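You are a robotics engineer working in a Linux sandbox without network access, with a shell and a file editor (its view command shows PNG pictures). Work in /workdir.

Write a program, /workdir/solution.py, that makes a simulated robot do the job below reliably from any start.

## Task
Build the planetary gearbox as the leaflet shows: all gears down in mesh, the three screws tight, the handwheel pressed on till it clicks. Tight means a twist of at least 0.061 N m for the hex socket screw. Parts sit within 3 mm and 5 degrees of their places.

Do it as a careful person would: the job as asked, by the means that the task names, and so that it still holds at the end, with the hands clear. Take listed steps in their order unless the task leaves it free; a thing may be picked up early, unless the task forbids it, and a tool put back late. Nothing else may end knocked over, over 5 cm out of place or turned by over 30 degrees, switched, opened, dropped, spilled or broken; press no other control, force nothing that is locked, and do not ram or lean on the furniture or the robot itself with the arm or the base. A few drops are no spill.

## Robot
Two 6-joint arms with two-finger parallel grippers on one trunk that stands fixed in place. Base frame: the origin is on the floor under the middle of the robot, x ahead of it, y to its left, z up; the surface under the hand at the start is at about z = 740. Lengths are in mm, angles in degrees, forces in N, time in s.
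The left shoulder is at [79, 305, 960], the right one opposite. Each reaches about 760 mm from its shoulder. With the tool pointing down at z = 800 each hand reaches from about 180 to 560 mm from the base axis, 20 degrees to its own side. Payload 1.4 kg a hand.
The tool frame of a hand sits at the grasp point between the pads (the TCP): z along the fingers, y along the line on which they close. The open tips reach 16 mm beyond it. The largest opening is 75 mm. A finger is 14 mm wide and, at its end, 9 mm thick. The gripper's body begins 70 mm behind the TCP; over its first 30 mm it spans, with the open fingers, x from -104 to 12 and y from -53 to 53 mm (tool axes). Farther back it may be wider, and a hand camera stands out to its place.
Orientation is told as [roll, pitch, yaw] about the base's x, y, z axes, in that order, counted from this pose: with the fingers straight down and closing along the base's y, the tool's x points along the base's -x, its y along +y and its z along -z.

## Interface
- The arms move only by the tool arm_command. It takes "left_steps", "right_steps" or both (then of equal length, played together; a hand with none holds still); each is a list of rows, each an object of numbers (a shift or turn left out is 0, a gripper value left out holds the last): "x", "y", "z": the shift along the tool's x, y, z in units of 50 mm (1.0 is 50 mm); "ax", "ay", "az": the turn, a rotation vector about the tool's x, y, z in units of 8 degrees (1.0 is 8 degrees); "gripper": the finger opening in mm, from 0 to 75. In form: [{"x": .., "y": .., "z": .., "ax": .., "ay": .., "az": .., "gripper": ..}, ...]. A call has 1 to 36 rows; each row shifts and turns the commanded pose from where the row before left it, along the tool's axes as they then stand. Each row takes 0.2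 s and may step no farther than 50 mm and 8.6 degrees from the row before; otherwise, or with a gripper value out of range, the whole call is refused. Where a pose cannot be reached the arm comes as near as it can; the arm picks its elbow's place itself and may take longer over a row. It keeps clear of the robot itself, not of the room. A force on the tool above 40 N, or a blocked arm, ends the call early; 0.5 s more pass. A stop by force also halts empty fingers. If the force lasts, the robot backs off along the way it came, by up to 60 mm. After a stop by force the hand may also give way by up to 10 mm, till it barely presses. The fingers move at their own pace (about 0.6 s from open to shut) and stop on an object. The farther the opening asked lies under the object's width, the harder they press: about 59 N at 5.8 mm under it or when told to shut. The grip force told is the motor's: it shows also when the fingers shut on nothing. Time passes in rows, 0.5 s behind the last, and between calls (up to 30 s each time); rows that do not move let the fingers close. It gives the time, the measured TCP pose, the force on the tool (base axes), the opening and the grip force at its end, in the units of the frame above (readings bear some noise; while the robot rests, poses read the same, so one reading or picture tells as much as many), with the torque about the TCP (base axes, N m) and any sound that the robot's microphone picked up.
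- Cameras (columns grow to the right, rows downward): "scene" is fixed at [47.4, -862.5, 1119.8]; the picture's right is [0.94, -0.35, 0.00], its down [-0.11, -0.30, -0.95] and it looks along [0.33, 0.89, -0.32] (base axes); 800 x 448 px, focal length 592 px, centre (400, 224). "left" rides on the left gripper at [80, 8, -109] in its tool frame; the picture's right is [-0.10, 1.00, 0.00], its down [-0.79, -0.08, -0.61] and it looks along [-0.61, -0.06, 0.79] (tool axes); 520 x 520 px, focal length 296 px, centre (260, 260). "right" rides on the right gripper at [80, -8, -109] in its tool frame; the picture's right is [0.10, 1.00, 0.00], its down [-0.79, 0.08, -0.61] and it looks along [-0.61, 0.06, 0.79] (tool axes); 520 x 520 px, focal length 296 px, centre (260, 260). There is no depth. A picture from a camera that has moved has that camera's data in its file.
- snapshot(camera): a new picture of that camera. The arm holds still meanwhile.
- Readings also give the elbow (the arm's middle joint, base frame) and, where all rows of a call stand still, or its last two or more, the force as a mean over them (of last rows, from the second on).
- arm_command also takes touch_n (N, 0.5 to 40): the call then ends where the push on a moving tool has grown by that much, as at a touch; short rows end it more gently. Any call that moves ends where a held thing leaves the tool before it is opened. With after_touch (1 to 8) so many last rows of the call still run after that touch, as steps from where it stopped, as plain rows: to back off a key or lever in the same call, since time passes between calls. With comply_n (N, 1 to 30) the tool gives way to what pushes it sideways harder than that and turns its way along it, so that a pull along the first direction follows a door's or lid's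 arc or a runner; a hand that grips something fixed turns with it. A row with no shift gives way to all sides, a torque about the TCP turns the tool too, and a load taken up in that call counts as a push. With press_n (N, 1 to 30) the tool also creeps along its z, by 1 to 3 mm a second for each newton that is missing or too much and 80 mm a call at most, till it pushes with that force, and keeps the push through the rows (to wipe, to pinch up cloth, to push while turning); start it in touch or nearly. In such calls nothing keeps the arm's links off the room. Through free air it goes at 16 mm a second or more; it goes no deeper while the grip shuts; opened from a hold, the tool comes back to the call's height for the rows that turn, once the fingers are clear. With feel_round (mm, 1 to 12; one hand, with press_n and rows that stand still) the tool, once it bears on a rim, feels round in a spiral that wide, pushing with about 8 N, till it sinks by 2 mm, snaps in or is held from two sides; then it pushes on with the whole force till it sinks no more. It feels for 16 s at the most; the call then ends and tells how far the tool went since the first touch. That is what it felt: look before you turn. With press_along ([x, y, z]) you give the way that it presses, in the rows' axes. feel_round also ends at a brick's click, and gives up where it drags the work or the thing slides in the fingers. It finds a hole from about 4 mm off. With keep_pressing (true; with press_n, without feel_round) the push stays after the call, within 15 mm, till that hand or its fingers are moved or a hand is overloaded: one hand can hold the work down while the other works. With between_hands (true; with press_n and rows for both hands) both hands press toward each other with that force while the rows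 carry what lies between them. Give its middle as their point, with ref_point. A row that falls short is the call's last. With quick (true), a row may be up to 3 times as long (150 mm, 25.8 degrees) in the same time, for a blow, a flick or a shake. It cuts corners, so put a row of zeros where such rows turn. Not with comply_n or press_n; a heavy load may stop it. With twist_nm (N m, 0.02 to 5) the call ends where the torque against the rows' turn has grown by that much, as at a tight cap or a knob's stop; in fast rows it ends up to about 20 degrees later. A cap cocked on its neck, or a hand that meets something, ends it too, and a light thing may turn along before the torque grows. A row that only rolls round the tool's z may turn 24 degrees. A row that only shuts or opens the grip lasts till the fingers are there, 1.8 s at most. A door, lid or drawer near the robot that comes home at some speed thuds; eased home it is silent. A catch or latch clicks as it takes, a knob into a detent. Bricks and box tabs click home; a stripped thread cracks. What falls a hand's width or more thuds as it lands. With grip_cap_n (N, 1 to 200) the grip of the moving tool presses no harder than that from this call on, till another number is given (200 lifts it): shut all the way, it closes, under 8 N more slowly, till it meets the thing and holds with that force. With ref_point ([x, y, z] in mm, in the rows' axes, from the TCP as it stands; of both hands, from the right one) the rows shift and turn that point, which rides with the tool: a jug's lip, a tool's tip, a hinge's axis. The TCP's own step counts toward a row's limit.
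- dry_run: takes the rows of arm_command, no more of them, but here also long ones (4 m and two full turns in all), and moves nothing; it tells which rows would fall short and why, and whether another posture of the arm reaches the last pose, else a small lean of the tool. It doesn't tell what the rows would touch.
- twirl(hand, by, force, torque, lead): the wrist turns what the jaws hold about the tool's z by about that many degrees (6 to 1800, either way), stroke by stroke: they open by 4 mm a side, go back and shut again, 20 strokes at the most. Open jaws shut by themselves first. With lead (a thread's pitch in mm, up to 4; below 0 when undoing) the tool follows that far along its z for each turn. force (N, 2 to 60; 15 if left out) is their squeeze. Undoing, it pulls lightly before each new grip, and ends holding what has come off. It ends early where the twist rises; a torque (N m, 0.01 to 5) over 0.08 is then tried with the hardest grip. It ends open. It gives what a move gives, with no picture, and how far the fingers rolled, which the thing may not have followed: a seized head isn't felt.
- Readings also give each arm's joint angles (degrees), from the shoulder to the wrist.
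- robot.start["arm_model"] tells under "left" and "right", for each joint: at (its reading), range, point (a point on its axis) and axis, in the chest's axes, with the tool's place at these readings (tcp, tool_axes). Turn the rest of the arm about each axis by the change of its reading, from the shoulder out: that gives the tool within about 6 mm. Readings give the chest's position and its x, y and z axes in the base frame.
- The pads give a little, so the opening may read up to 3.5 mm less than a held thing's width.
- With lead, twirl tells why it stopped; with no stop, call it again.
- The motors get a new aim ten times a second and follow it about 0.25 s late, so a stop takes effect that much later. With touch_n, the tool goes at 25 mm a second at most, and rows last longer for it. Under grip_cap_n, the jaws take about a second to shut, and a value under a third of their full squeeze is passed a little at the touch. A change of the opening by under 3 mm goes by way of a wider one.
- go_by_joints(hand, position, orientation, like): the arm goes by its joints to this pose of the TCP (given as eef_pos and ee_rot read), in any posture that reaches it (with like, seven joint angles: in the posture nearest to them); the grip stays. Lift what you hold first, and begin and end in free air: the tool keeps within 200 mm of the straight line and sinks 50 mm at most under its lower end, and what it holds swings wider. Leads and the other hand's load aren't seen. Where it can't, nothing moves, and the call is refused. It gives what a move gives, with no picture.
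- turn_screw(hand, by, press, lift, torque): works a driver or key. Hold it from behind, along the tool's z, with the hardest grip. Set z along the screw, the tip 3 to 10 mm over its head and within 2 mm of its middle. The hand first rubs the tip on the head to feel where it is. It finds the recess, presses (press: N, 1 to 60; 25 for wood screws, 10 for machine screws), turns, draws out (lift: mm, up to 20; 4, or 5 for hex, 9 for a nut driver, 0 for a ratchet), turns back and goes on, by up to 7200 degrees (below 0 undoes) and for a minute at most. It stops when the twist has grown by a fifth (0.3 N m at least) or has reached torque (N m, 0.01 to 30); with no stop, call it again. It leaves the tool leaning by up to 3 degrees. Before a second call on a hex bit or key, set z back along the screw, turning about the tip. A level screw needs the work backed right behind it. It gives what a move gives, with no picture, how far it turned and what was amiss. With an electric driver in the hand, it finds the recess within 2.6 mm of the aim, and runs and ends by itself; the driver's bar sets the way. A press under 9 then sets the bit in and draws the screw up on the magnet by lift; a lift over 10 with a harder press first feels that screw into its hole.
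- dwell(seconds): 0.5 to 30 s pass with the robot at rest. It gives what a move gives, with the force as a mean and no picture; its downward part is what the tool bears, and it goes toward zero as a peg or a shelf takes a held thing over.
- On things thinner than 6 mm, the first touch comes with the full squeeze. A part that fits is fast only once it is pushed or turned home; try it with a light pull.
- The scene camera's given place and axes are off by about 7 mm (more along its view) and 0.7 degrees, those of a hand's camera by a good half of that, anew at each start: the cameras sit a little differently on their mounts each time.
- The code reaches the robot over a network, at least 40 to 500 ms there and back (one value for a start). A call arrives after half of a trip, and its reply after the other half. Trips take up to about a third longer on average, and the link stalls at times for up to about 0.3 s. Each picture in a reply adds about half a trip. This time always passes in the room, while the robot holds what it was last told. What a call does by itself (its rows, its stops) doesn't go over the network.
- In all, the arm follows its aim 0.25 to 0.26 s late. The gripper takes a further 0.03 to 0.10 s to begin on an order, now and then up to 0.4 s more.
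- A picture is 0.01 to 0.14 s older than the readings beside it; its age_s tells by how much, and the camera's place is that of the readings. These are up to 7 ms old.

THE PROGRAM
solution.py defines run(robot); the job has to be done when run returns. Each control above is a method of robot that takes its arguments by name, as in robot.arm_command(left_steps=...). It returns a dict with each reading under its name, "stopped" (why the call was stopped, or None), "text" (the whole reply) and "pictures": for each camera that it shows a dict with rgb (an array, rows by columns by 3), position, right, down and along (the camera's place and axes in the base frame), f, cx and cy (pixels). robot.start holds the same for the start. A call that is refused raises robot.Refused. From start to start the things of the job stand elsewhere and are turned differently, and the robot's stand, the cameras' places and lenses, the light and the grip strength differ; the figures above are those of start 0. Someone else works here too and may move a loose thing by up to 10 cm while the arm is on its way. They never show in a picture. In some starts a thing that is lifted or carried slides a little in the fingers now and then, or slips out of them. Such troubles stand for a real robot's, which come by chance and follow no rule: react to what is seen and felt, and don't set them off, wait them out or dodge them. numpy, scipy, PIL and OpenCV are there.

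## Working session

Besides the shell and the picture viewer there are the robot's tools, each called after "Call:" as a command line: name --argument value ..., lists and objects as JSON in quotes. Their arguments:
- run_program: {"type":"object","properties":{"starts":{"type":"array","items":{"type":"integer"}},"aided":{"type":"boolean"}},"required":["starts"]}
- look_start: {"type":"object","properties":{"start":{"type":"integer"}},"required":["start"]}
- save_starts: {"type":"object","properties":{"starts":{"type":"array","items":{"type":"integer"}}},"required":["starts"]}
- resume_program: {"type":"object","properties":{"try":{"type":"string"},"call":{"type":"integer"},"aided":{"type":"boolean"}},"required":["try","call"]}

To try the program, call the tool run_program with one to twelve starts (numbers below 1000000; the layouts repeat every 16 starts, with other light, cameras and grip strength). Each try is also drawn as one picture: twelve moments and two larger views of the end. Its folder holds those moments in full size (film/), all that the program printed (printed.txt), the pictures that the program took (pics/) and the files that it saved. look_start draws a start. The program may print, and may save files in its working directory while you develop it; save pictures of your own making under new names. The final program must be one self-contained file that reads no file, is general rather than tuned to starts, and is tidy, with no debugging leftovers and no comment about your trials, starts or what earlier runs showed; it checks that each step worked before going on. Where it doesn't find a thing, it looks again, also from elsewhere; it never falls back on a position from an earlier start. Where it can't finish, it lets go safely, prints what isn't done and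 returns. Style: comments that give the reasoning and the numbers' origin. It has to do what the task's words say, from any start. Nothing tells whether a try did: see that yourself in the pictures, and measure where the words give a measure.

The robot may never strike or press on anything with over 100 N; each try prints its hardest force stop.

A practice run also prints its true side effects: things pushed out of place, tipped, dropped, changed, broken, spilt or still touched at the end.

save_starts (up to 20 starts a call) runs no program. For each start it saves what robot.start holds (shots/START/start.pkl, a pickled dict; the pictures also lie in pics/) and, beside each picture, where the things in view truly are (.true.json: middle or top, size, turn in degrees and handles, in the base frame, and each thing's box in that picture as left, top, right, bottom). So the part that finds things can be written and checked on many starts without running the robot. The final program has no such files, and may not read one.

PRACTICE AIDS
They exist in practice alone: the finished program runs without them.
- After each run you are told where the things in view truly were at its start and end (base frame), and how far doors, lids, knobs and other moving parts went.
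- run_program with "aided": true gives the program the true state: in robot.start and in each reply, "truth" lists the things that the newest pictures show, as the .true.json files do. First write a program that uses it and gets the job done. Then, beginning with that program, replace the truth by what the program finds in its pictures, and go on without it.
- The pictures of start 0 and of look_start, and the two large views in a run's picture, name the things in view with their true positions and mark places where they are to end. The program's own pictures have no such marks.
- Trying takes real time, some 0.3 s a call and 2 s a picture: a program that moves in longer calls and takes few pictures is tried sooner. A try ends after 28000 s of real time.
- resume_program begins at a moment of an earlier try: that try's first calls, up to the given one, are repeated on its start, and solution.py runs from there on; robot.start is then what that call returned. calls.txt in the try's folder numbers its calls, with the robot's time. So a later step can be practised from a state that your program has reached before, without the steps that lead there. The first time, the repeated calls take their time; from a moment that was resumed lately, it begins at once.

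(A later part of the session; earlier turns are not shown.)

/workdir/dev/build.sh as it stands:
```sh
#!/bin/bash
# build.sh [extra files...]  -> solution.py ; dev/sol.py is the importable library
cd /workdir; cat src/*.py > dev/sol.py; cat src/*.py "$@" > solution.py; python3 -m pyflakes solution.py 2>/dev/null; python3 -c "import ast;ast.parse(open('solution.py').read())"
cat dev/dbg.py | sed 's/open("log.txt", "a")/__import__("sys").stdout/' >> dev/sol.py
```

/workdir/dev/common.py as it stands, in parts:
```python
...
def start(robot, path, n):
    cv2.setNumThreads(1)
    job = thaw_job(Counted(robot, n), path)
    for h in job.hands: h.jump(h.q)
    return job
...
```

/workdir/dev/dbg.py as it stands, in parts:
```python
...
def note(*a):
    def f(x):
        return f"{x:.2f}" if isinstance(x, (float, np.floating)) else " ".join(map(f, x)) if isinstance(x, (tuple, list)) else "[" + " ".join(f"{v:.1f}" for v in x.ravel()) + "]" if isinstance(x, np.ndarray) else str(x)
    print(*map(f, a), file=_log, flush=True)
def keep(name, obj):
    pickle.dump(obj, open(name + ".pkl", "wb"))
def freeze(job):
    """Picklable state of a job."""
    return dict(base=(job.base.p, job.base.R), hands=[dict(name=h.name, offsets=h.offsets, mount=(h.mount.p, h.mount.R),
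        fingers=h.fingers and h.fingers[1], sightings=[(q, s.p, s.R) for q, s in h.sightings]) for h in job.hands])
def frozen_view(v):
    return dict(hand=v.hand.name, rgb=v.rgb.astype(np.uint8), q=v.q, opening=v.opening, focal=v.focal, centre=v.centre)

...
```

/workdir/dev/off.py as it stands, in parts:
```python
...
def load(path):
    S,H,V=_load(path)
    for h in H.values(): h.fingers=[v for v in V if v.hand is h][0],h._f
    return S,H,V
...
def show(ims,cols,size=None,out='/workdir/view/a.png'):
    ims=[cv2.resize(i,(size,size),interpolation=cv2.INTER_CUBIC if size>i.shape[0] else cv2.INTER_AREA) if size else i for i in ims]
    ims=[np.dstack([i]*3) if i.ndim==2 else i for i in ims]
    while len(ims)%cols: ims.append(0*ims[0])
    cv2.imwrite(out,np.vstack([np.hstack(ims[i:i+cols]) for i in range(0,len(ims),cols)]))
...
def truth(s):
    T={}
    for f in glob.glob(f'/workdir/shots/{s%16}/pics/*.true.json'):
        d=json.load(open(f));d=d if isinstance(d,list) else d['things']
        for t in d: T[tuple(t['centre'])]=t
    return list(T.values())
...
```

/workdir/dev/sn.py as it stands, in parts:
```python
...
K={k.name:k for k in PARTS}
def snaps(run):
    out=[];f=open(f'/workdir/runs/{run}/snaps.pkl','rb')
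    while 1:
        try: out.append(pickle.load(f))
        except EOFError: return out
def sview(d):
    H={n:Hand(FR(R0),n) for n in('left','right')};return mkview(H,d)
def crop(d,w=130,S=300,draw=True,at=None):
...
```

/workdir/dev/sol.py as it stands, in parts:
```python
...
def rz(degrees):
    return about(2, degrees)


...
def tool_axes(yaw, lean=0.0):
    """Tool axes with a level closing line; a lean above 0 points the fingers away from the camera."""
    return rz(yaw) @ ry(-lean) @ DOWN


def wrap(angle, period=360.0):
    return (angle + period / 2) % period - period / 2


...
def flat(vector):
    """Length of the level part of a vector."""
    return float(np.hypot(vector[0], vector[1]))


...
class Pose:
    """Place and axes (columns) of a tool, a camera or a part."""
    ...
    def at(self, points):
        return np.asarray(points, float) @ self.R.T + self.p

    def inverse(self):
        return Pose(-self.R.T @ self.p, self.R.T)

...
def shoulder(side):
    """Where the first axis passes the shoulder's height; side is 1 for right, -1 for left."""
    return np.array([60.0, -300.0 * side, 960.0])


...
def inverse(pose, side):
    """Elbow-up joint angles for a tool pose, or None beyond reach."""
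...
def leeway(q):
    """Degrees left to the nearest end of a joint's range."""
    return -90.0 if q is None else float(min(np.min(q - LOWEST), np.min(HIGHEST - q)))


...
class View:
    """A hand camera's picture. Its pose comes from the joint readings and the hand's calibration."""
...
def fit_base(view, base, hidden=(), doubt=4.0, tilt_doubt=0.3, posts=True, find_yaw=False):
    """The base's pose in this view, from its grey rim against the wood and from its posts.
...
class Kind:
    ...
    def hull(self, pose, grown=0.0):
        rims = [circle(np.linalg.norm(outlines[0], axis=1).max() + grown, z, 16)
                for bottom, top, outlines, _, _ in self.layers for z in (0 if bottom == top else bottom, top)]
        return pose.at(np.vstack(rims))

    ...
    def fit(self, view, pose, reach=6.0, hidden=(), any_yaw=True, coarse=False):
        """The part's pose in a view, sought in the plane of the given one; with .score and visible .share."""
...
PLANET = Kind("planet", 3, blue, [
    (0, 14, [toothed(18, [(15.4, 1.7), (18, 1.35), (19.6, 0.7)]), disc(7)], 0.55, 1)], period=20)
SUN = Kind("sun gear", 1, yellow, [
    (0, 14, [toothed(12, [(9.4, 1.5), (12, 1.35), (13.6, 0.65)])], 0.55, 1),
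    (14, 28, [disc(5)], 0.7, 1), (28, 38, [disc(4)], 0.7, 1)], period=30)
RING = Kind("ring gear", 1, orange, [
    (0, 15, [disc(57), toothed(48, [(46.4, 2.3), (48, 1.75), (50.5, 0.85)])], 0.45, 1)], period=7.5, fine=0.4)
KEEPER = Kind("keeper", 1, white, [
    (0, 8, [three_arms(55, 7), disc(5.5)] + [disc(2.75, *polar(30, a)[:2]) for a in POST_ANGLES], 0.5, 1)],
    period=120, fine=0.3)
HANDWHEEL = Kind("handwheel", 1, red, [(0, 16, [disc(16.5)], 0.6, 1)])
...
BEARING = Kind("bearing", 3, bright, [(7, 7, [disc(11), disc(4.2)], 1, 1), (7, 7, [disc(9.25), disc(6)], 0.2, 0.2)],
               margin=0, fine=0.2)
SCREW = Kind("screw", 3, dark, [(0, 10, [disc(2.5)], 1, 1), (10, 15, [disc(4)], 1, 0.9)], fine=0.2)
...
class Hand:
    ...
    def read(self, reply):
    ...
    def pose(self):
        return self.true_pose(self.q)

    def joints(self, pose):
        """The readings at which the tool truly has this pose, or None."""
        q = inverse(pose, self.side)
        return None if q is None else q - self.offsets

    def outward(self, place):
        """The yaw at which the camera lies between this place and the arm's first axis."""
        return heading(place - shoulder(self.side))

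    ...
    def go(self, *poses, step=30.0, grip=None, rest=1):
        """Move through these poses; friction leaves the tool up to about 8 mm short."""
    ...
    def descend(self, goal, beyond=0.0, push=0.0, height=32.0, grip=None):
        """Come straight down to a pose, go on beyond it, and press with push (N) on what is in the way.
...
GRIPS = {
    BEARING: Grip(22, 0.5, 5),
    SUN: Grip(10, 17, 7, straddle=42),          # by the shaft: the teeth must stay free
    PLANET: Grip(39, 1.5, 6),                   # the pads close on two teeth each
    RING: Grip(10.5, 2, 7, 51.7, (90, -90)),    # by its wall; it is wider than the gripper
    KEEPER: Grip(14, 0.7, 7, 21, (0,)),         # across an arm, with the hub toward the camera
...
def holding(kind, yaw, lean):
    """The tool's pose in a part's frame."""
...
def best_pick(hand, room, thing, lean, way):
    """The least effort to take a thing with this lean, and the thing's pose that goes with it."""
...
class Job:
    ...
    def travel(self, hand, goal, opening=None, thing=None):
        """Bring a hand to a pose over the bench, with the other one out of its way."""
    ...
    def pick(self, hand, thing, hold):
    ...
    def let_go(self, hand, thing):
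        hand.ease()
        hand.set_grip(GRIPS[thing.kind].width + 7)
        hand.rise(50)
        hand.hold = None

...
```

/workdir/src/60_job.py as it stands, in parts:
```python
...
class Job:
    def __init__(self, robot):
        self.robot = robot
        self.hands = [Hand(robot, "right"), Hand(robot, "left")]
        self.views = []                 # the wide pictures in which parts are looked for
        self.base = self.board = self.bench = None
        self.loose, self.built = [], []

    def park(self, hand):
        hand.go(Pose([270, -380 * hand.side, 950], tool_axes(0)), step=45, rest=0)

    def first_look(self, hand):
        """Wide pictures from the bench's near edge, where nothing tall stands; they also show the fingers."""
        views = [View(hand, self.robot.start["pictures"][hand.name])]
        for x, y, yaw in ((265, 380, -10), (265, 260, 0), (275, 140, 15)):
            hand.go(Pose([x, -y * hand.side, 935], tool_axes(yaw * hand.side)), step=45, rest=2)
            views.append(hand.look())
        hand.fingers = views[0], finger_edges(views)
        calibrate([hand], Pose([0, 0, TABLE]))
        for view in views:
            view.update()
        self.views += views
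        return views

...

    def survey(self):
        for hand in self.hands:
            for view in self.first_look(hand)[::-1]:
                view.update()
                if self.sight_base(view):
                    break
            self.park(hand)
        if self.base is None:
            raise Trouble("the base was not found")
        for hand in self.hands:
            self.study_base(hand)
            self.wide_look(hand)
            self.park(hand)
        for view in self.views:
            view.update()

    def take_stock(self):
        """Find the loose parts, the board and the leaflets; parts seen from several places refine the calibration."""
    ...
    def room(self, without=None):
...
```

```bash
cd /workdir; grep '#' runs/018*/log.txt | tr -d '\n' | tr -s ' '; cd dev; python3 sn.py 018_start32 260 400 4 4 5 6 7 8 13 14 15 16 17 20 21
```

```text
 # 0 find # 1 find # 2 find # 3 held # 4 held # 5 held # 6 held # 7 held # 8 after # 9 find # 10 find # 11 find # 12 held # 13 held # 14 held # 15 held # 16 held # 17 held # 18 held # 19 held # 20 after # 21 find # 22 find # 23 find # 24 held # 25 held # 26 held # 27 held # 28 held # 29 held # 30 held # 31 held # 32 after # 33 find # 34 find # 35 find # 36 held # 37 held # 38 held # 39 held # 40 held # 41 held # 42 held # 43 held # 44 after
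```

View /workdir/view/a.png

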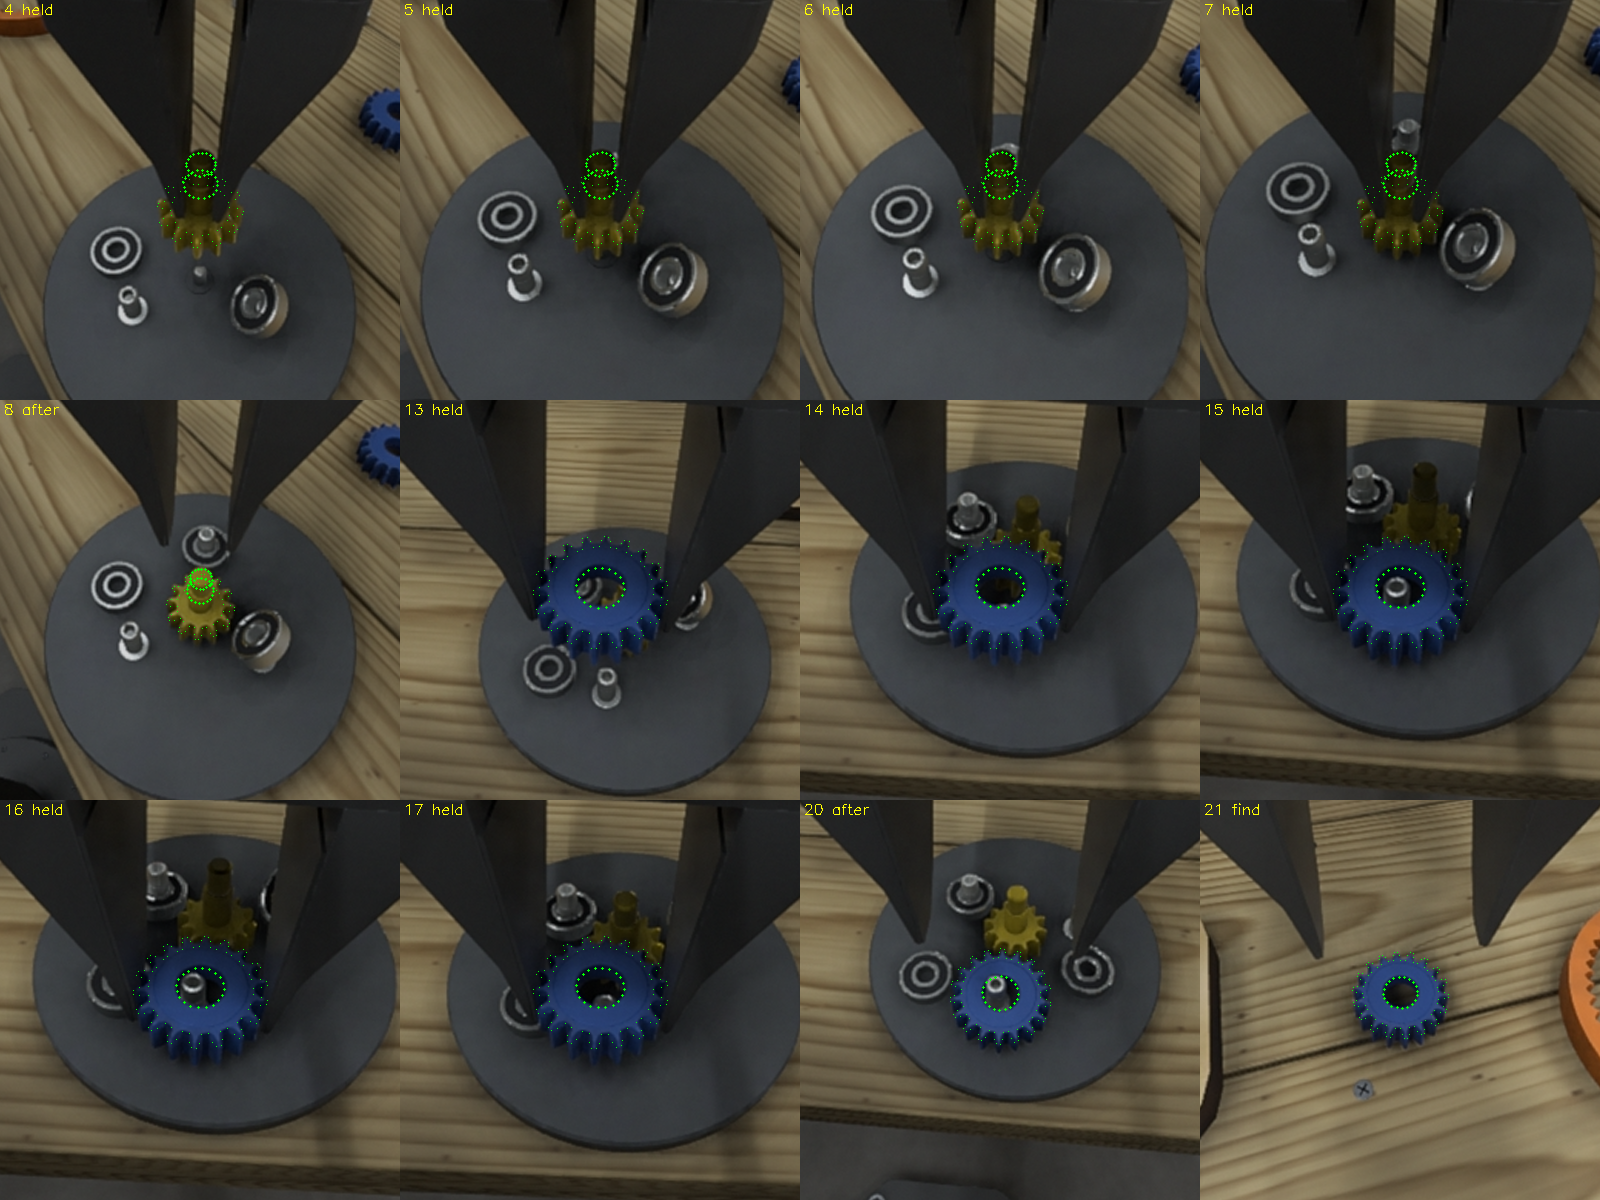

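```bash
cd /workdir/dev; cat > t13.py <<'E'
from sn import *
D=snaps('018_start32');S=pickle.load(open('/workdir/runs/018_start32/stock200.pkl','rb'));base=Pose(*S['state']['base']);print(base.p,base.yaw)
ims=[]
for i in (4,5,6,7,8,14,15,16,17,20,25,26,27,32,44):
    d=D[i];v=sview(d);hid=[K[d['kind']].hull(Pose(*d['pose']),1)] if d['tag']=='held' else []
    b=fit_base(v,base,hid,4)
    for z in (10.7,):
        if i<7: continue
        p=SUN.fit(v,b@Pose([0,0,z]),4,hid if i>8 else []);l=b.inverse()@p
        print(i,l.p,wrap(l.yaw,30),p.score,p.share,'eye',b.inverse().at(v.camera.p),b.posts_seen)
    if i in(4,8,20,32):
        d2=dict(d);d2['kind']='sun gear';d2['pose']=(b.at([0,0,10.7]),(b@Pose([0,0,0],rz(l.yaw if i>7 else 0))).R);ims.append(crop(d2,80,400,draw=i>4))
show(ims,4)
E
python3 t13.py
```

```text
[264.78 -92.1  740.93] 46.01659679071651
7 [-2.01  0.02 10.7 ] 0.09790431172511482 0.8089783787727356 0.5568649768829346 eye [-76.25  -4.91 150.65] 1
8 [-1.59  0.   10.7 ] -0.4224926446984938 0.866194486618042 0.9999999403953552 eye [-74.57  -4.24 199.78] 2
14 [-1.98  1.98 10.7 ] 1.2497825159043252 0.7708076238632202 0.31095120310783386 eye [-66.69  80.65 152.72] 1
15 [-1.31  1.04 10.7 ] 1.531615929030135 0.629817545413971 0.692398726940155 eye [-70.3   78.41 141.37] 0
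16 [-1.49  1.18 10.7 ] 3.03980846306348 0.6690605282783508 0.7303818464279175 eye [-68.96  80.98 141.53] 0
17 [-1.36  1.48 10.7 ] 6.07568361379451 0.589837372303009 0.4631812274456024 eye [-65.53  81.4  148.18] 0
20 [-0.83  1.14 10.7 ] 3.8247058146659754 0.8517735004425049 1.0 eye [-71.13  78.56 192.24] 2
25 [ 0.29  0.94 10.7 ] 5.9281420388780965 0.8381796479225159 1.0 eye [ -5.41  57.63 197.82] 2
26 [ 0.09  0.99 10.7 ] 5.812467858753642 0.8492076992988586 0.9986851215362549 eye [ -5.21  56.88 157.37] 2
27 [ 0.05  0.72 10.7 ] 5.181501544735841 0.846430778503418 0.7774228453636169 eye [ -3.61  57.9  145.13] 2
32 [ 0.23  1.21 10.7 ] 8.606678444446036 0.8559141159057617 1.0 eye [ -1.86  58.88 192.29] 3
44 [ 2.24  0.37 10.7 ] 8.99547937563538 0.7161164283752441 1.0 eye [116.42   6.8  199.28] 2
```

View /workdir/view/a.png

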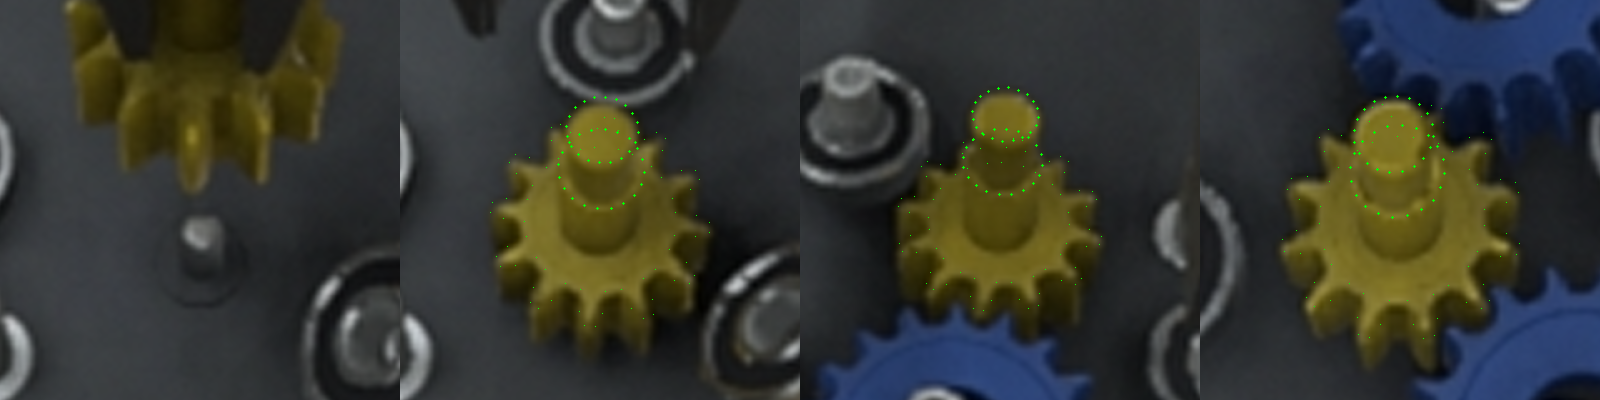

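```bash
cd /workdir/dev; cat > t14.py <<'E'
from off import *
for s in range(16):
    T=truth(s);o=[]
    for t in T:
        n=t['name']
        if any(k in n for k in('ring gear','keeper','handwheel','sun','planet gear','screw','base')):
            c=np.array(t['centre']);o.append(f"{n.split()[-1][:2] if 'gear' not in n or 'base' in n else n[:2]}:{flat(c-shoulder(1)):.0f}/{flat(c-shoulder(-1)):.0f}")
    print(s,' '.join(sorted(o)))
E
python3 t14.py; cat ../start0/pics/000_scene.json
```

```text
0 ba:305/444 ha:252/619 ke:551/488 pl:425/523 pl:662/296 pl:730/500 ri:538/289 sc:287/755 sc:427/588 sc:591/441 su:461/833
1 ba:389/551 ha:267/656 ke:537/531 pl:643/322 pl:645/501 pl:718/525 ri:457/381 sc:323/633 sc:428/850 sc:496/644 su:485/736
2 ba:418/582 ha:345/695 ke:587/626 pl:577/513 pl:615/454 pl:714/482 ri:498/401 sc:497/667 sc:609/897 su:364/462
3 ba:481/403 ha:357/451 ke:665/496 pl:752/309 pl:808/486 pl:897/551 ri:602/288 sc:383/370 sc:575/574 sc:608/414 su:558/490
4 ba:283/514 ha:418/611 ke:491/537 pl:584/496 pl:585/207 pl:711/497 ri:465/312 sc:285/710 sc:449/529 sc:455/705 su:250/716
5 ba:370/409 ha:455/703 ke:488/527 pl:547/465 pl:667/351 pl:755/396 ri:512/282 sc:440/595 sc:494/422 su:237/577
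6 ba:262/489 ha:279/730 ke:525/510 pl:395/528 pl:616/324 pl:697/485 ri:439/321 sc:447/442 sc:481/726 sc:489/458 su:500/643
7 ba:432/405 ha:329/654 ke:646/490 pl:575/548 pl:687/304 pl:756/418 ri:590/339 sc:545/625 sc:720/426 su:349/478
8 ba:195/569 ha:157/681 ke:476/498 pl:527/282 pl:576/461 pl:591/217 ri:375/342 sc:334/455 sc:412/608 sc:416/656 su:374/721
9 ba:411/574 ha:638/928 ke:565/703 pl:598/397 pl:649/511 pl:754/502 ri:503/477 sc:366/656 sc:560/565 sc:623/598 su:327/694
10 ba:415/412 ha:537/744 ke:327/538 pl:540/479 pl:621/446 pl:707/389 ri:541/322 sc:294/606 sc:343/695 sc:456/554 su:275/662
11 ba:472/452 ha:589/670 ke:657/581 pl:690/324 pl:713/503 pl:786/436 ri:582/367 sc:296/594 sc:540/742 sc:604/485 su:416/558
12 ba:509/448 ha:347/519 ke:655/540 pl:611/613 pl:748/524 pl:793/486 ri:726/366 sc:407/624 sc:409/587 sc:565/561 su:624/409
13 ba:380/516 ha:242/645 ke:569/524 pl:615/275 pl:645/434 pl:655/341 ri:523/330 sc:406/419 sc:493/597 sc:509/572 su:338/622
14 ba:319/541 ha:259/643 ke:498/597 pl:382/428 pl:524/487 pl:604/256 ri:514/333 sc:451/465 sc:464/748 sc:502/748 su:480/699
15 ba:443/402 ha:528/618 ke:617/493 pl:689/431 pl:759/342 pl:767/462 ri:609/293 sc:315/501 sc:513/527 sc:534/501 su:246/625
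{"position": [47.4, -862.5, 1119.8], "right": [0.937, -0.3494, 0.0], "down": [-0.1115, -0.2989, -0.9477], "along": [0.3311, 0.888, -0.319], "f": 592.2, "cx": 400.0, "cy": 224.0, "age_s": 0.042}
```

```bash
cd /workdir; python3 - <<'E'
s=open('src/60_job.py').read()
s=s.replace('''    def survey(self):
        for hand in self.hands:
''','''    def survey(self):
        self.park(self.hands[1])
        for hand in self.hands:
''')
s=s.replace('''        views = [View(hand, self.robot.start["pictures"][hand.name])]
''','''        views = [self.start_views[hand.name]]
''')
s=s.replace('''        self.views = []  ''','''        self.start_views = {hand.name: View(hand, robot.start["pictures"][hand.name]) for hand in self.hands}
        self.views = []  ''')
open('src/60_job.py','w').write(s)
E
cat > dev/r4.py <<'E'
def run(robot):
    cv2.setNumThreads(1)
    job = Job(robot); job.survey(); job.take_stock(); h = job.hands[0]
    keep("survey", dict(state=freeze(job), views=[frozen_view(v) for v in job.views]))
    d = flat(job.base.p - shoulder(1))
    kinds = [RING, SCREW] if d < 230 else [HANDWHEEL, BEARING] if d < 290 else [PLANET, SCREW] if d < 360 else [KEEPER, SUN]
    C = robot.start["pictures"]["scene"]; c, a, dn = (np.array(C[k]) for k in ("position", "along", "down"))
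    for kind in kinds:
        o = [(best_pick(h, job.room(t), t, 0, w), t, w) for t in job.loose if t.kind is kind for w in GRIPS[kind].ways]
        (cost, pose), t, w = min(o, key=lambda x: x[0][0]); t.pose = pose
        note("==", kind.name, cost, pose.p)
        if cost == np.inf: continue
        job.pick(h, t, holding(kind, w, 0)); back = h.pose
        job.travel(h, Pose([300, -400, 950], tool_axes(-20)), thing=t)
        for lean, dist in ((12, 170), (26, 150), (45, 120), (70, 100), (100, 100)):
            dist += max(0, kind.radius * 2 - 50)
            P = c + a * dist + dn * dist * 0.15; R = tool_axes(h.outward(P), lean)
            T = Pose(P - R @ h.hold.inverse().at([0, 0, kind.height / 2]), R)
            if leeway(h.joints(T)) < 0: note("skip", lean); continue
            h.go(T, rest=2); r = robot.snapshot(camera="scene")["pictures"]["scene"]
            cv2.imwrite(f"{kind.name[:4]}_{lean}.png", r["rgb"][..., ::-1])
        h.go(Pose([300, -400, 950], tool_axes(-20)))
        job.travel(h, back, thing=t); h.descend(t.pose @ h.hold, 2, 1); job.let_go(h, t)
E
dev/build.sh dev/dbg.py dev/common.py dev/r4.py
```

```text
(no output)
```

Call:
run_program --starts '[40,38,46,42]'

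```text
start 40: the program ran to its end; ended at 238 s after 121 calls; force stops 0; side effects: none; picture: runs/019_start40/film.png
truly, at the start (base frame, mm): gearbox base middle [245.0, -238.0, 754.0], turned -95.0 degrees; ball bearing middle [370.0, -251.0, 758.0], turned -85.0 degrees; planet gear middle [308.0, 164.0, 747.0], turned -65.0 degrees; ball bearing middle [346.0, -318.0, 755.0], turned -78.0 degrees; planet gear middle [272.0, 252.0, 747.0], turned 10.0 degrees; ball bearing middle [385.0, -336.0, 761.0], turned -90.0 degrees; planet gear middle [475.0, 100.0, 747.0], turned 141.0 degrees; sun gear middle [433.0, -317.0, 759.0], turned -42.0 degrees; ring gear middle [256.0, 20.0, 747.0], turned -77.0 degrees; three-armed keeper middle [443.0, -18.0, 744.0], turned -24.0 degrees; hex socket screw middle [467.0, -214.0, 747.0], turned 50.0 degrees; hex socket screw middle [311.0, -81.0, 747.0], turned -19.0 degrees; hex socket screw middle [450.0, -166.0, 747.0], turned -168.0 degrees; handwheel middle [202.0, -366.0, 748.0], turned -29.0 degrees; tee handle hex key middle [370.0, -391.0, 813.0], turned 0.0 degrees; planetary gearbox leaflet middle [626.0, -64.0, 873.0], turned -91.0 degrees
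truly, at the end (base frame, mm): gearbox base middle [245.0, -238.0, 754.0], turned -95.0 degrees; ball bearing middle [370.0, -251.0, 758.0], turned -85.0 degrees; planet gear middle [308.0, 164.0, 747.0], turned -65.0 degrees; ball bearing middle [346.0, -318.0, 755.0], turned -78.0 degrees; planet gear middle [272.0, 252.0, 747.0], turned 10.0 degrees; ball bearing middle [385.0, -336.0, 761.0], turned -90.0 degrees; planet gear middle [475.0, 100.0, 747.0], turned 141.0 degrees; sun gear middle [433.0, -317.0, 759.0], turned -42.0 degrees; ring gear middle [256.0, 20.0, 747.0], turned -77.0 degrees; three-armed keeper middle [443.0, -18.0, 744.0], turned -24.0 degrees; hex socket screw middle [467.0, -214.0, 747.0], turned 50.0 degrees; hex socket screw middle [311.0, -81.0, 747.0], turned -19.0 degrees; hex socket screw middle [450.0, -166.0, 747.0], turned -169.0 degrees; handwheel middle [202.0, -366.0, 748.0], turned -29.0 degrees; planetary gearbox leaflet middle [626.0, -64.0, 873.0], turned -91.0 degrees; model plinth middle [321.0, 412.0, 749.0], turned -90.0 degrees

start 38: the program ran to its end; ended at 273 s after 123 calls; force stops 0; side effects: none; picture: runs/019_start38/film.png
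truly, at the start (base frame, mm): gearbox base middle [269.0, -142.0, 754.0], turned 117.0 degrees; ball bearing middle [418.0, -203.0, 755.0], turned -91.0 degrees; planet gear middle [376.0, 229.0, 747.0], turned -86.0 degrees; ball bearing middle [396.0, -297.0, 755.0], turned -99.0 degrees; planet gear middle [402.0, -102.0, 747.0], turned 127.0 degrees; ball bearing middle [406.0, -245.0, 755.0], turned -98.0 degrees; planet gear middle [536.0, 209.0, 747.0], turned -173.0 degrees; sun gear middle [532.0, -136.0, 759.0], turned -129.0 degrees; ring gear middle [289.0, 75.0, 747.0], turned -83.0 degrees; three-armed keeper middle [481.0, 13.0, 744.0], turned -36.0 degrees; hex socket screw middle [538.0, -246.0, 747.0], turned 174.0 degrees; hex socket screw middle [388.0, 4.0, 747.0], turned -91.0 degrees; hex socket screw middle [426.0, 24.0, 743.0], turned -173.0 degrees; handwheel middle [328.0, -379.0, 748.0], turned 88.0 degrees; tee handle hex key middle [420.0, -341.0, 813.0], turned 0.0 degrees; planetary gearbox leaflet middle [671.0, -143.0, 873.0], turned -89.0 degrees
truly, at the end (base frame, mm): gearbox base middle [269.0, -142.0, 754.0], turned 117.0 degrees; ball bearing middle [418.0, -203.0, 755.0], turned -91.0 degrees; planet gear middle [376.0, 229.0, 747.0], turned -86.0 degrees; ball bearing middle [396.0, -297.0, 755.0], turned -99.0 degrees; planet gear middle [402.0, -102.0, 747.0], turned 127.0 degrees; ball bearing middle [405.0, -243.0, 755.0], turned -97.0 degrees; planet gear middle [536.0, 209.0, 747.0], turned -173.0 degrees; ring gear middle [289.0, 75.0, 747.0], turned -83.0 degrees; three-armed keeper middle [481.0, 13.0, 744.0], turned -36.0 degrees; handwheel middle [327.0, -377.0, 748.0], turned 87.0 degrees; tee handle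 hex key middle [420.0, -341.0, 813.0], turned 0.0 degrees; model plinth middle [371.0, 462.0, 749.0], turned -90.0 degrees; planetary gearbox leaflet middle [671.0, -143.0, 873.0], turned -89.0 degrees; shoulder rib middle [287.0, 709.0, 776.0], turned -90.0 degrees; belly rib middle [399.0, 711.0, 785.0], turned -90.0 degrees; hind leg piece middle [455.0, 717.0, 790.0], turned -90.0 degrees

start 46: the program ran to its end; ended at 246 s after 125 calls; force stops 0; side effects: none; picture: runs/019_start46/film.png
truly, at the start (base frame, mm): gearbox base middle [346.0, -159.0, 754.0], turned 9.0 degrees; ball bearing middle [485.0, -194.0, 761.0], turned -90.0 degrees; planet gear middle [331.0, -31.0, 747.0], turned -31.0 degrees; ball bearing middle [485.0, -240.0, 761.0], turned -90.0 degrees; planet gear middle [466.0, 31.0, 747.0], turned 108.0 degrees; ball bearing middle [446.0, -277.0, 755.0], turned -85.0 degrees; planet gear middle [311.0, 249.0, 747.0], turned -100.0 degrees; sun gear middle [532.0, -215.0, 759.0], turned -125.0 degrees; ring gear middle [345.0, 128.0, 747.0], turned 8.0 degrees; three-armed keeper middle [512.0, -90.0, 744.0], turned -47.0 degrees; hex socket screw middle [406.0, -10.0, 747.0], turned 26.0 degrees; hex socket screw middle [560.0, -257.0, 747.0], turned -38.0 degrees; hex socket screw middle [524.0, -287.0, 747.0], turned -12.0 degrees; handwheel middle [319.0, -288.0, 748.0], turned -129.0 degrees; tee handle hex key middle [470.0, -341.0, 813.0], turned 0.0 degrees
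truly, at the end (base frame, mm): gearbox base middle [346.0, -159.0, 754.0], turned 9.0 degrees; ball bearing middle [485.0, -194.0, 761.0], turned -90.0 degrees; planet gear middle [330.0, -29.0, 747.0], turned -31.0 degrees; ball bearing middle [485.0, -240.0, 761.0], turned -90.0 degrees; planet gear middle [466.0, 31.0, 747.0], turned 108.0 degrees; ball bearing middle [446.0, -277.0, 755.0], turned -85.0 degrees; planet gear middle [311.0, 249.0, 747.0], turned -100.0 degrees; sun gear middle [532.0, -215.0, 759.0], turned -125.0 degrees; ring gear middle [345.0, 128.0, 747.0], turned 8.0 degrees; three-armed keeper middle [512.0, -90.0, 744.0], turned -47.0 degrees; hex socket screw middle [404.0, -9.0, 747.0], turned 25.0 degrees; hex socket screw middle [560.0, -257.0, 747.0], turned -38.0 degrees; hex socket screw middle [524.0, -287.0, 747.0], turned -12.0 degrees; handwheel middle [319.0, -288.0, 748.0], turned -129.0 degrees; model plinth middle [421.0, 462.0, 749.0], turned -90.0 degrees; planetary gearbox leaflet middle [737.0, -93.0, 873.0], turned -80.0 degrees

start 42: the program ran to its end; ended at 232 s after 127 calls; force stops 0; side effects: none; picture: runs/019_start42/film.png
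truly, at the start (base frame, mm): gearbox base middle [345.0, 2.0, 754.0], turned 91.0 degrees; ball bearing middle [485.0, -144.0, 761.0], turned -90.0 degrees; planet gear middle [449.0, 290.0, 747.0], turned 94.0 degrees; ball bearing middle [445.0, -171.0, 755.0], turned -80.0 degrees; planet gear middle [470.0, 52.0, 747.0], turned 11.0 degrees; ball bearing middle [444.0, -246.0, 755.0], turned -79.0 degrees; planet gear middle [482.0, 156.0, 747.0], turned 26.0 degrees; sun gear middle [335.0, -302.0, 759.0], turned 52.0 degrees; ring gear middle [349.0, 157.0, 747.0], turned -95.0 degrees; three-armed keeper middle [352.0, -152.0, 744.0], turned 47.0 degrees; hex socket screw middle [403.0, -305.0, 747.0], turned -129.0 degrees; hex socket screw middle [346.0, -234.0, 747.0], turned -19.0 degrees; hex socket screw middle [461.0, -82.0, 747.0], turned 124.0 degrees; tee handle hex key middle [470.0, -291.0, 813.0], turned 0.0 degrees
truly, at the end (base frame, mm): gearbox base middle [345.0, 2.0, 754.0], turned 91.0 degrees; planet gear middle [449.0, 290.0, 747.0], turned 94.0 degrees; ball bearing middle [445.0, -171.0, 755.0], turned -80.0 degrees; planet gear middle [470.0, 52.0, 747.0], turned 11.0 degrees; ball bearing middle [444.0, -246.0, 755.0], turned -79.0 degrees; planet gear middle [482.0, 156.0, 747.0], turned 26.0 degrees; sun gear middle [333.0, -302.0, 759.0], turned 55.0 degrees; ring gear middle [349.0, 157.0, 747.0], turned -95.0 degrees; three-armed keeper middle [355.0, -150.0, 748.0], turned 47.0 degrees; hex socket screw middle [403.0, -305.0, 747.0], turned -129.0 degrees; hex socket screw middle [346.0, -234.0, 747.0], turned -19.0 degrees; handwheel middle [591.0, -221.0, 748.0], turned -27.0 degrees; tee handle hex key middle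 [470.0, -291.0, 813.0], turned 0.0 degrees; model plinth middle [421.0, 512.0, 749.0], turned -90.0 degrees; shoulder rib middle [337.0, 759.0, 776.0], turned -90.0 degrees
```

```bash
cd /workdir; for d in runs/019*; do echo $d; ls $d/*.png | xargs -n1 basename | tr '\n' ' '; grep -v -E '#|^base' $d/log.txt | cut -c1-130; done
```

```text
runs/019_start38
bear_100.png film.png hand_100.png board [415.1 -335.3 740.0] 0.00 [418.2 -337.9 740.0] 0.08 0.49 [416.1 -339.1 740.0] 0.28 0.60 [417.6 -337.5 740.0] 0.16 0.75 [414.
== handwheel 0.42 [325.2 -375.3 740.0]
 refind handwheel [-0.1 1.7 0.0] 0.00 0.91 1.00
 trial [-0.1 1.3 12.4] [0.2 0.7 0.3 -0.4 0.0 0.0]
 refind handwheel [-0.0 1.2 0.0] 0.00 0.88 1.00
 touch [-0.2 -0.6 -1.6] [0.4 0.1 -0.5] [-2.5 -0.4 7.5]
 refind handwheel [-0.3 -0.6 0.0] 0.00 0.88 1.00
 at grasp [-0.1 -1.3 -0.2]
 shut 32.10 [0.0 -1.5 0.1]
 held [0.7 -0.1 20.9] [0.8 -1.8 0.0] 0.00 0.81 0.91 32.10
skip 12
skip 26
skip 45
skip 70
== bearing 0.00 [402.7 -241.4 752.0]
 refind bearing [-0.4 -1.6 0.0] 0.00 0.90 1.00
 board [0.7 -0.9 0.0] -0.01 0.56 0.96
 trial [-0.5 0.8 13.1] [0.3 0.9 0.2 -0.3 0.0 0.0]
 refind bearing [-0.1 0.4 0.0] 0.00 0.82 1.00
 board [0.0 0.5 0.0] -0.10 0.51 0.78
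 touch [0.6 0.5 -0.1] [0.3 -0.0 0.1] [-1.5 0.3 6.6]
 refind bearing [-0.5 -0.1 0.0] 0.00 0.80 1.00
 board [-0.2 -0.0 0.0] -0.08 0.52 0.60
 at grasp [-1.3 0.2 0.0]
 shut 20.20 [-1.3 -0.1 0.1]
 held [0.3 -0.2 16.4] [-1.0 -0.2 0.0] 0.00 0.78 0.78 20.20
skip 12
skip 26
skip 45
skip 70
runs/019_start40
film.png   cut None right hand out of reach, approached as far as the arm can: row 10 (row 10: the arm would meet the robot's body; short b
  cut None left hand out of reach, approached as far as the arm can: row 1 (row 1: the arm would meet the robot's body; short by 2
board [363.4 -393.0 740.0] 0.00 [366.6 -395.2 740.0] -0.76 0.55 [366.0 -395.4 740.0] -0.28 0.69 [365.7 -395.0 740.0] -0.08 0.76 [3
== ring gear 0.00 [255.9 18.7 740.0]
 refind ring gear [0.9 0.4 0.0] 1.56 0.86 0.90
  cut None right hand out of reach, approached as far as the arm can: row 1 (row 1: the arm would meet the robot's body; short by 
 trial [3.0 -1.4 42.7] [0.1 0.3 0.1 -0.1 0.0 0.0]
 refind ring gear [-0.5 0.7 0.0] 0.03 0.86 0.90
  cut None right hand out of reach, approached as far as the arm can: row 3 (row 3: the arm would meet the robot's body; short by 
 touch [2.7 -0.3 38.8] [0.3 0.3 -0.5] [-0.9 -0.9 0.3]
 refind ring gear [-4.3 -8.6 0.0] -1.16 0.13 0.85
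 at grasp [-1.6 -1.6 -4.3]
 shut 0.00 [-1.3 -1.6 -3.9]
 held [-7.4 -57.9 21.5] [-8.7 -7.6 0.0] 0.31 0.02 0.83 0.00
skip 12
skip 26
skip 45
skip 70
skip 100
== screw 0.00 [448.3 -169.3 740.0]
 refind screw [1.4 0.0 0.0] 0.00 0.93 1.00
 trial [1.1 -0.4 13.5] [0.4 0.7 0.4 -0.4 0.0 0.0]
 refind screw [0.6 -0.4 0.0] 0.00 0.89 1.00
 touch [0.2 0.3 2.0] [0.2 0.1 -0.1] [0.7 -0.8 8.2]
 refind screw [-1.9 -1.1 0.0] 0.00 0.81 1.00
 at grasp [-0.3 -0.1 -0.1]
 shut 7.10 [0.4 -0.1 1.0]
 held [-0.7 -0.7 25.0] [-0.2 -0.8 -0.0] 0.00 0.90 0.55 7.10
skip 12
skip 26
skip 45
skip 70
skip 100
runs/019_start42
film.png keep_100.png keep_70.png sun _100.png sun _70.png board [449.8 -297.2 740.0] 0.00 [454.9 -299.5 740.0] -1.15 0.59 [449.5 -300.5 740.0] -1.25 0.79 [451.2 -298.9 740.0] -1.42 0.76 [4
== keeper 0.36 [349.0 -165.6 740.0]
 refind keeper [-0.6 0.2 0.0] -0.74 0.84 1.00
 trial [0.1 -0.4 12.4] [0.4 0.8 0.2 -0.3 0.0 0.0]
 refind keeper [-0.6 0.0 0.0] -0.21 0.75 1.00
 touch [0.2 0.2 -2.0] [0.2 0.0 -0.0] [1.9 0.8 7.4]
 refind keeper [0.6 0.1 0.0] -0.00 0.73 1.00
 at grasp [0.4 0.5 -0.0]
 shut 14.80 [0.0 0.3 -0.2]
 held [21.0 -0.1 16.9] [0.0 0.2 0.0] 0.36 0.65 0.95 14.80
skip 12
skip 26
skip 45
== sun gear 0.14 [317.2 -306.7 740.0]
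 refind sun gear [-0.8 -2.9 0.0] -1.57 0.88 1.00
 trial [-0.5 0.5 12.0] [0.3 0.6 0.4 -0.4 0.0 0.0]
 refind sun gear [-1.2 -1.5 0.0] -0.85 0.85 1.00
 touch [-0.5 -0.0 -1.6] [0.1 0.1 0.2] [-1.1 0.0 7.7]
 refind sun gear [-0.0 0.9 0.0] 0.42 0.84 1.00
 at grasp [-0.1 0.9 1.0]
 shut 8.30 [0.3 1.5 2.0]
 held [-0.6 -0.1 31.0] [-0.2 1.5 0.0] -3.00 0.81 0.52 8.30
skip 12
skip 26
skip 45
runs/019_start46
film.png plan_100.png scre_100.png board [458.4 -358.9 740.0] 0.00 [463.2 -359.8 740.0] -2.83 0.67 [462.2 -362.5 740.0] -2.61 0.71 [461.1 -360.1 740.0] -2.90 0.79 [4
== planet 0.00 [338.2 -42.8 740.0]
 refind planet [0.8 1.1 0.0] 0.06 0.91 1.00
 trial [-0.2 0.7 12.6] [0.3 0.7 0.4 -0.3 0.0 0.0]
 refind planet [-0.5 0.3 0.0] -0.10 0.89 1.00
 touch [-0.7 0.3 1.8] [0.2 0.2 -0.2] [-0.2 0.5 7.9]
 refind planet [-1.2 -1.9 0.0] -0.14 0.86 1.00
 at grasp [0.3 0.4 -0.4]
 shut 37.50 [0.6 0.4 0.0]
 held [-0.6 -0.2 17.5] [-0.1 0.3 0.0] 0.01 0.82 0.92 37.50
skip 12
skip 26
skip 45
skip 70
== screw 0.00 [414.5 -26.0 740.0]
 refind screw [0.7 1.4 0.0] 0.00 0.95 1.00
 trial [0.5 0.5 13.7] [0.3 0.9 0.2 -0.2 0.0 0.0]
 refind screw [0.9 0.3 0.0] 0.00 0.91 1.00
 touch [-0.2 -0.2 1.9] [0.2 0.2 0.2] [1.8 1.1 7.6]
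 refind screw [-1.3 -1.2 0.0] 0.00 0.79 1.00
 at grasp [-1.0 1.0 -0.8]
 shut 7.00 [-0.6 1.3 0.1]
 held [-0.3 -0.4 25.9] [-1.0 1.0 0.0] 0.00 0.93 0.57 7.00
skip 12
skip 26
skip 45
skip 70
```

```bash
cd /workdir; grep cut runs/019_start40/log.txt; python3 - <<'E'
import cv2,glob,numpy as np
F=sorted(f for f in glob.glob('runs/019*/*_[0-9]*.png'))
print(F)
I=[cv2.imread(f) for f in F]
cv2.imwrite('view/a.png',np.vstack([np.hstack(I[i:i+2]) for i in range(0,8,2)]))
E
```

```text
  cut None right hand out of reach, approached as far as the arm can: row 10 (row 10: the arm would meet the robot's body; short by 7.0 mm and 8.0 degrees)
  cut None left hand out of reach, approached as far as the arm can: row 1 (row 1: the arm would meet the robot's body; short by 20.0 mm and 6.0 degrees)
  cut None right hand out of reach, approached as far as the arm can: row 1 (row 1: the arm would meet the robot's body; short by 3.0 mm and 0.0 degrees)
  cut None right hand out of reach, approached as far as the arm can: row 3 (row 3: the arm would meet the robot's body; short by 3.0 mm and 0.0 degrees)
['runs/019_start38/bear_100.png', 'runs/019_start38/hand_100.png', 'runs/019_start42/keep_100.png', 'runs/019_start42/keep_70.png', 'runs/019_start42/sun _100.png', 'runs/019_start42/sun _70.png', 'runs/019_start46/plan_100.png', 'runs/019_start46/scre_100.png']
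```

View /workdir/view/a.png

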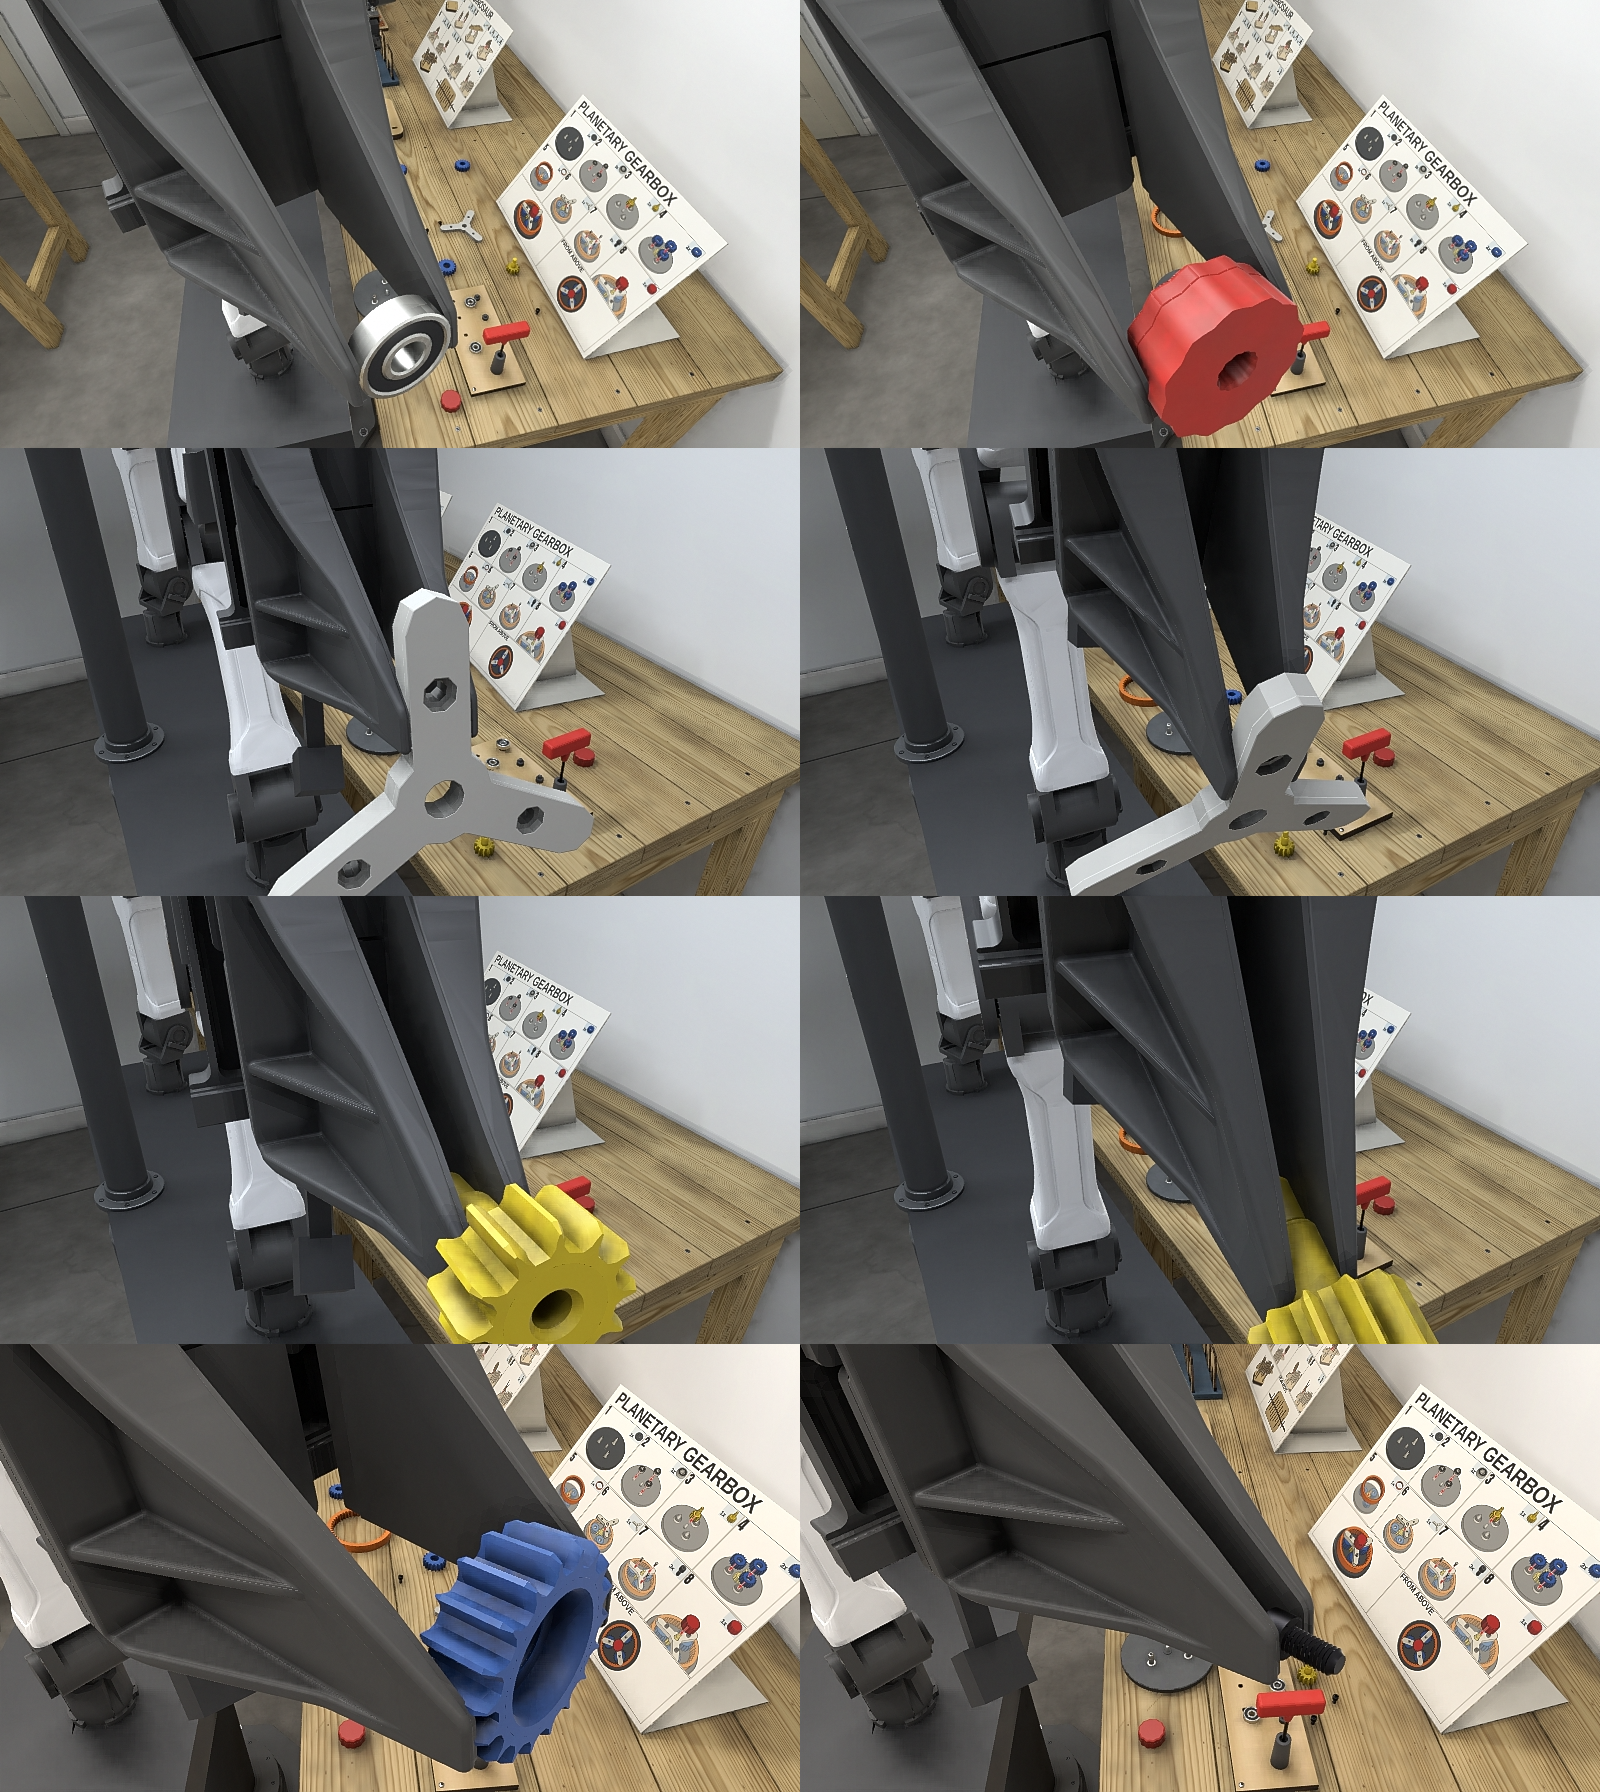

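```bash
cd /workdir; python3 - <<'E'
import cv2,glob,numpy as np
def c(f,x,y,w=240):
    I=cv2.imread('runs/019_start'+f); I=cv2.copyMakeBorder(I,200,200,200,200,0); x+=200;y+=200
    I=cv2.resize(I[y-w//2:y+w//2,x-w//2:x+w//2],(520,520),interpolation=cv2.INTER_CUBIC); return (255*(I/255.)**.75).astype(np.uint8)
I=[c('42/sun _100.png',530,360),c('46/plan_100.png',520,300,260),c('38/hand_100.png',415,345),c('42/keep_100.png',460,300),c('42/keep_70.png',460,330),c('46/scre_100.png',500,295,120)]
cv2.imwrite('view/a.png',np.vstack([np.hstack(I[i:i+3]) for i in range(0,6,3)]))
E
```

```text
(no output)
```

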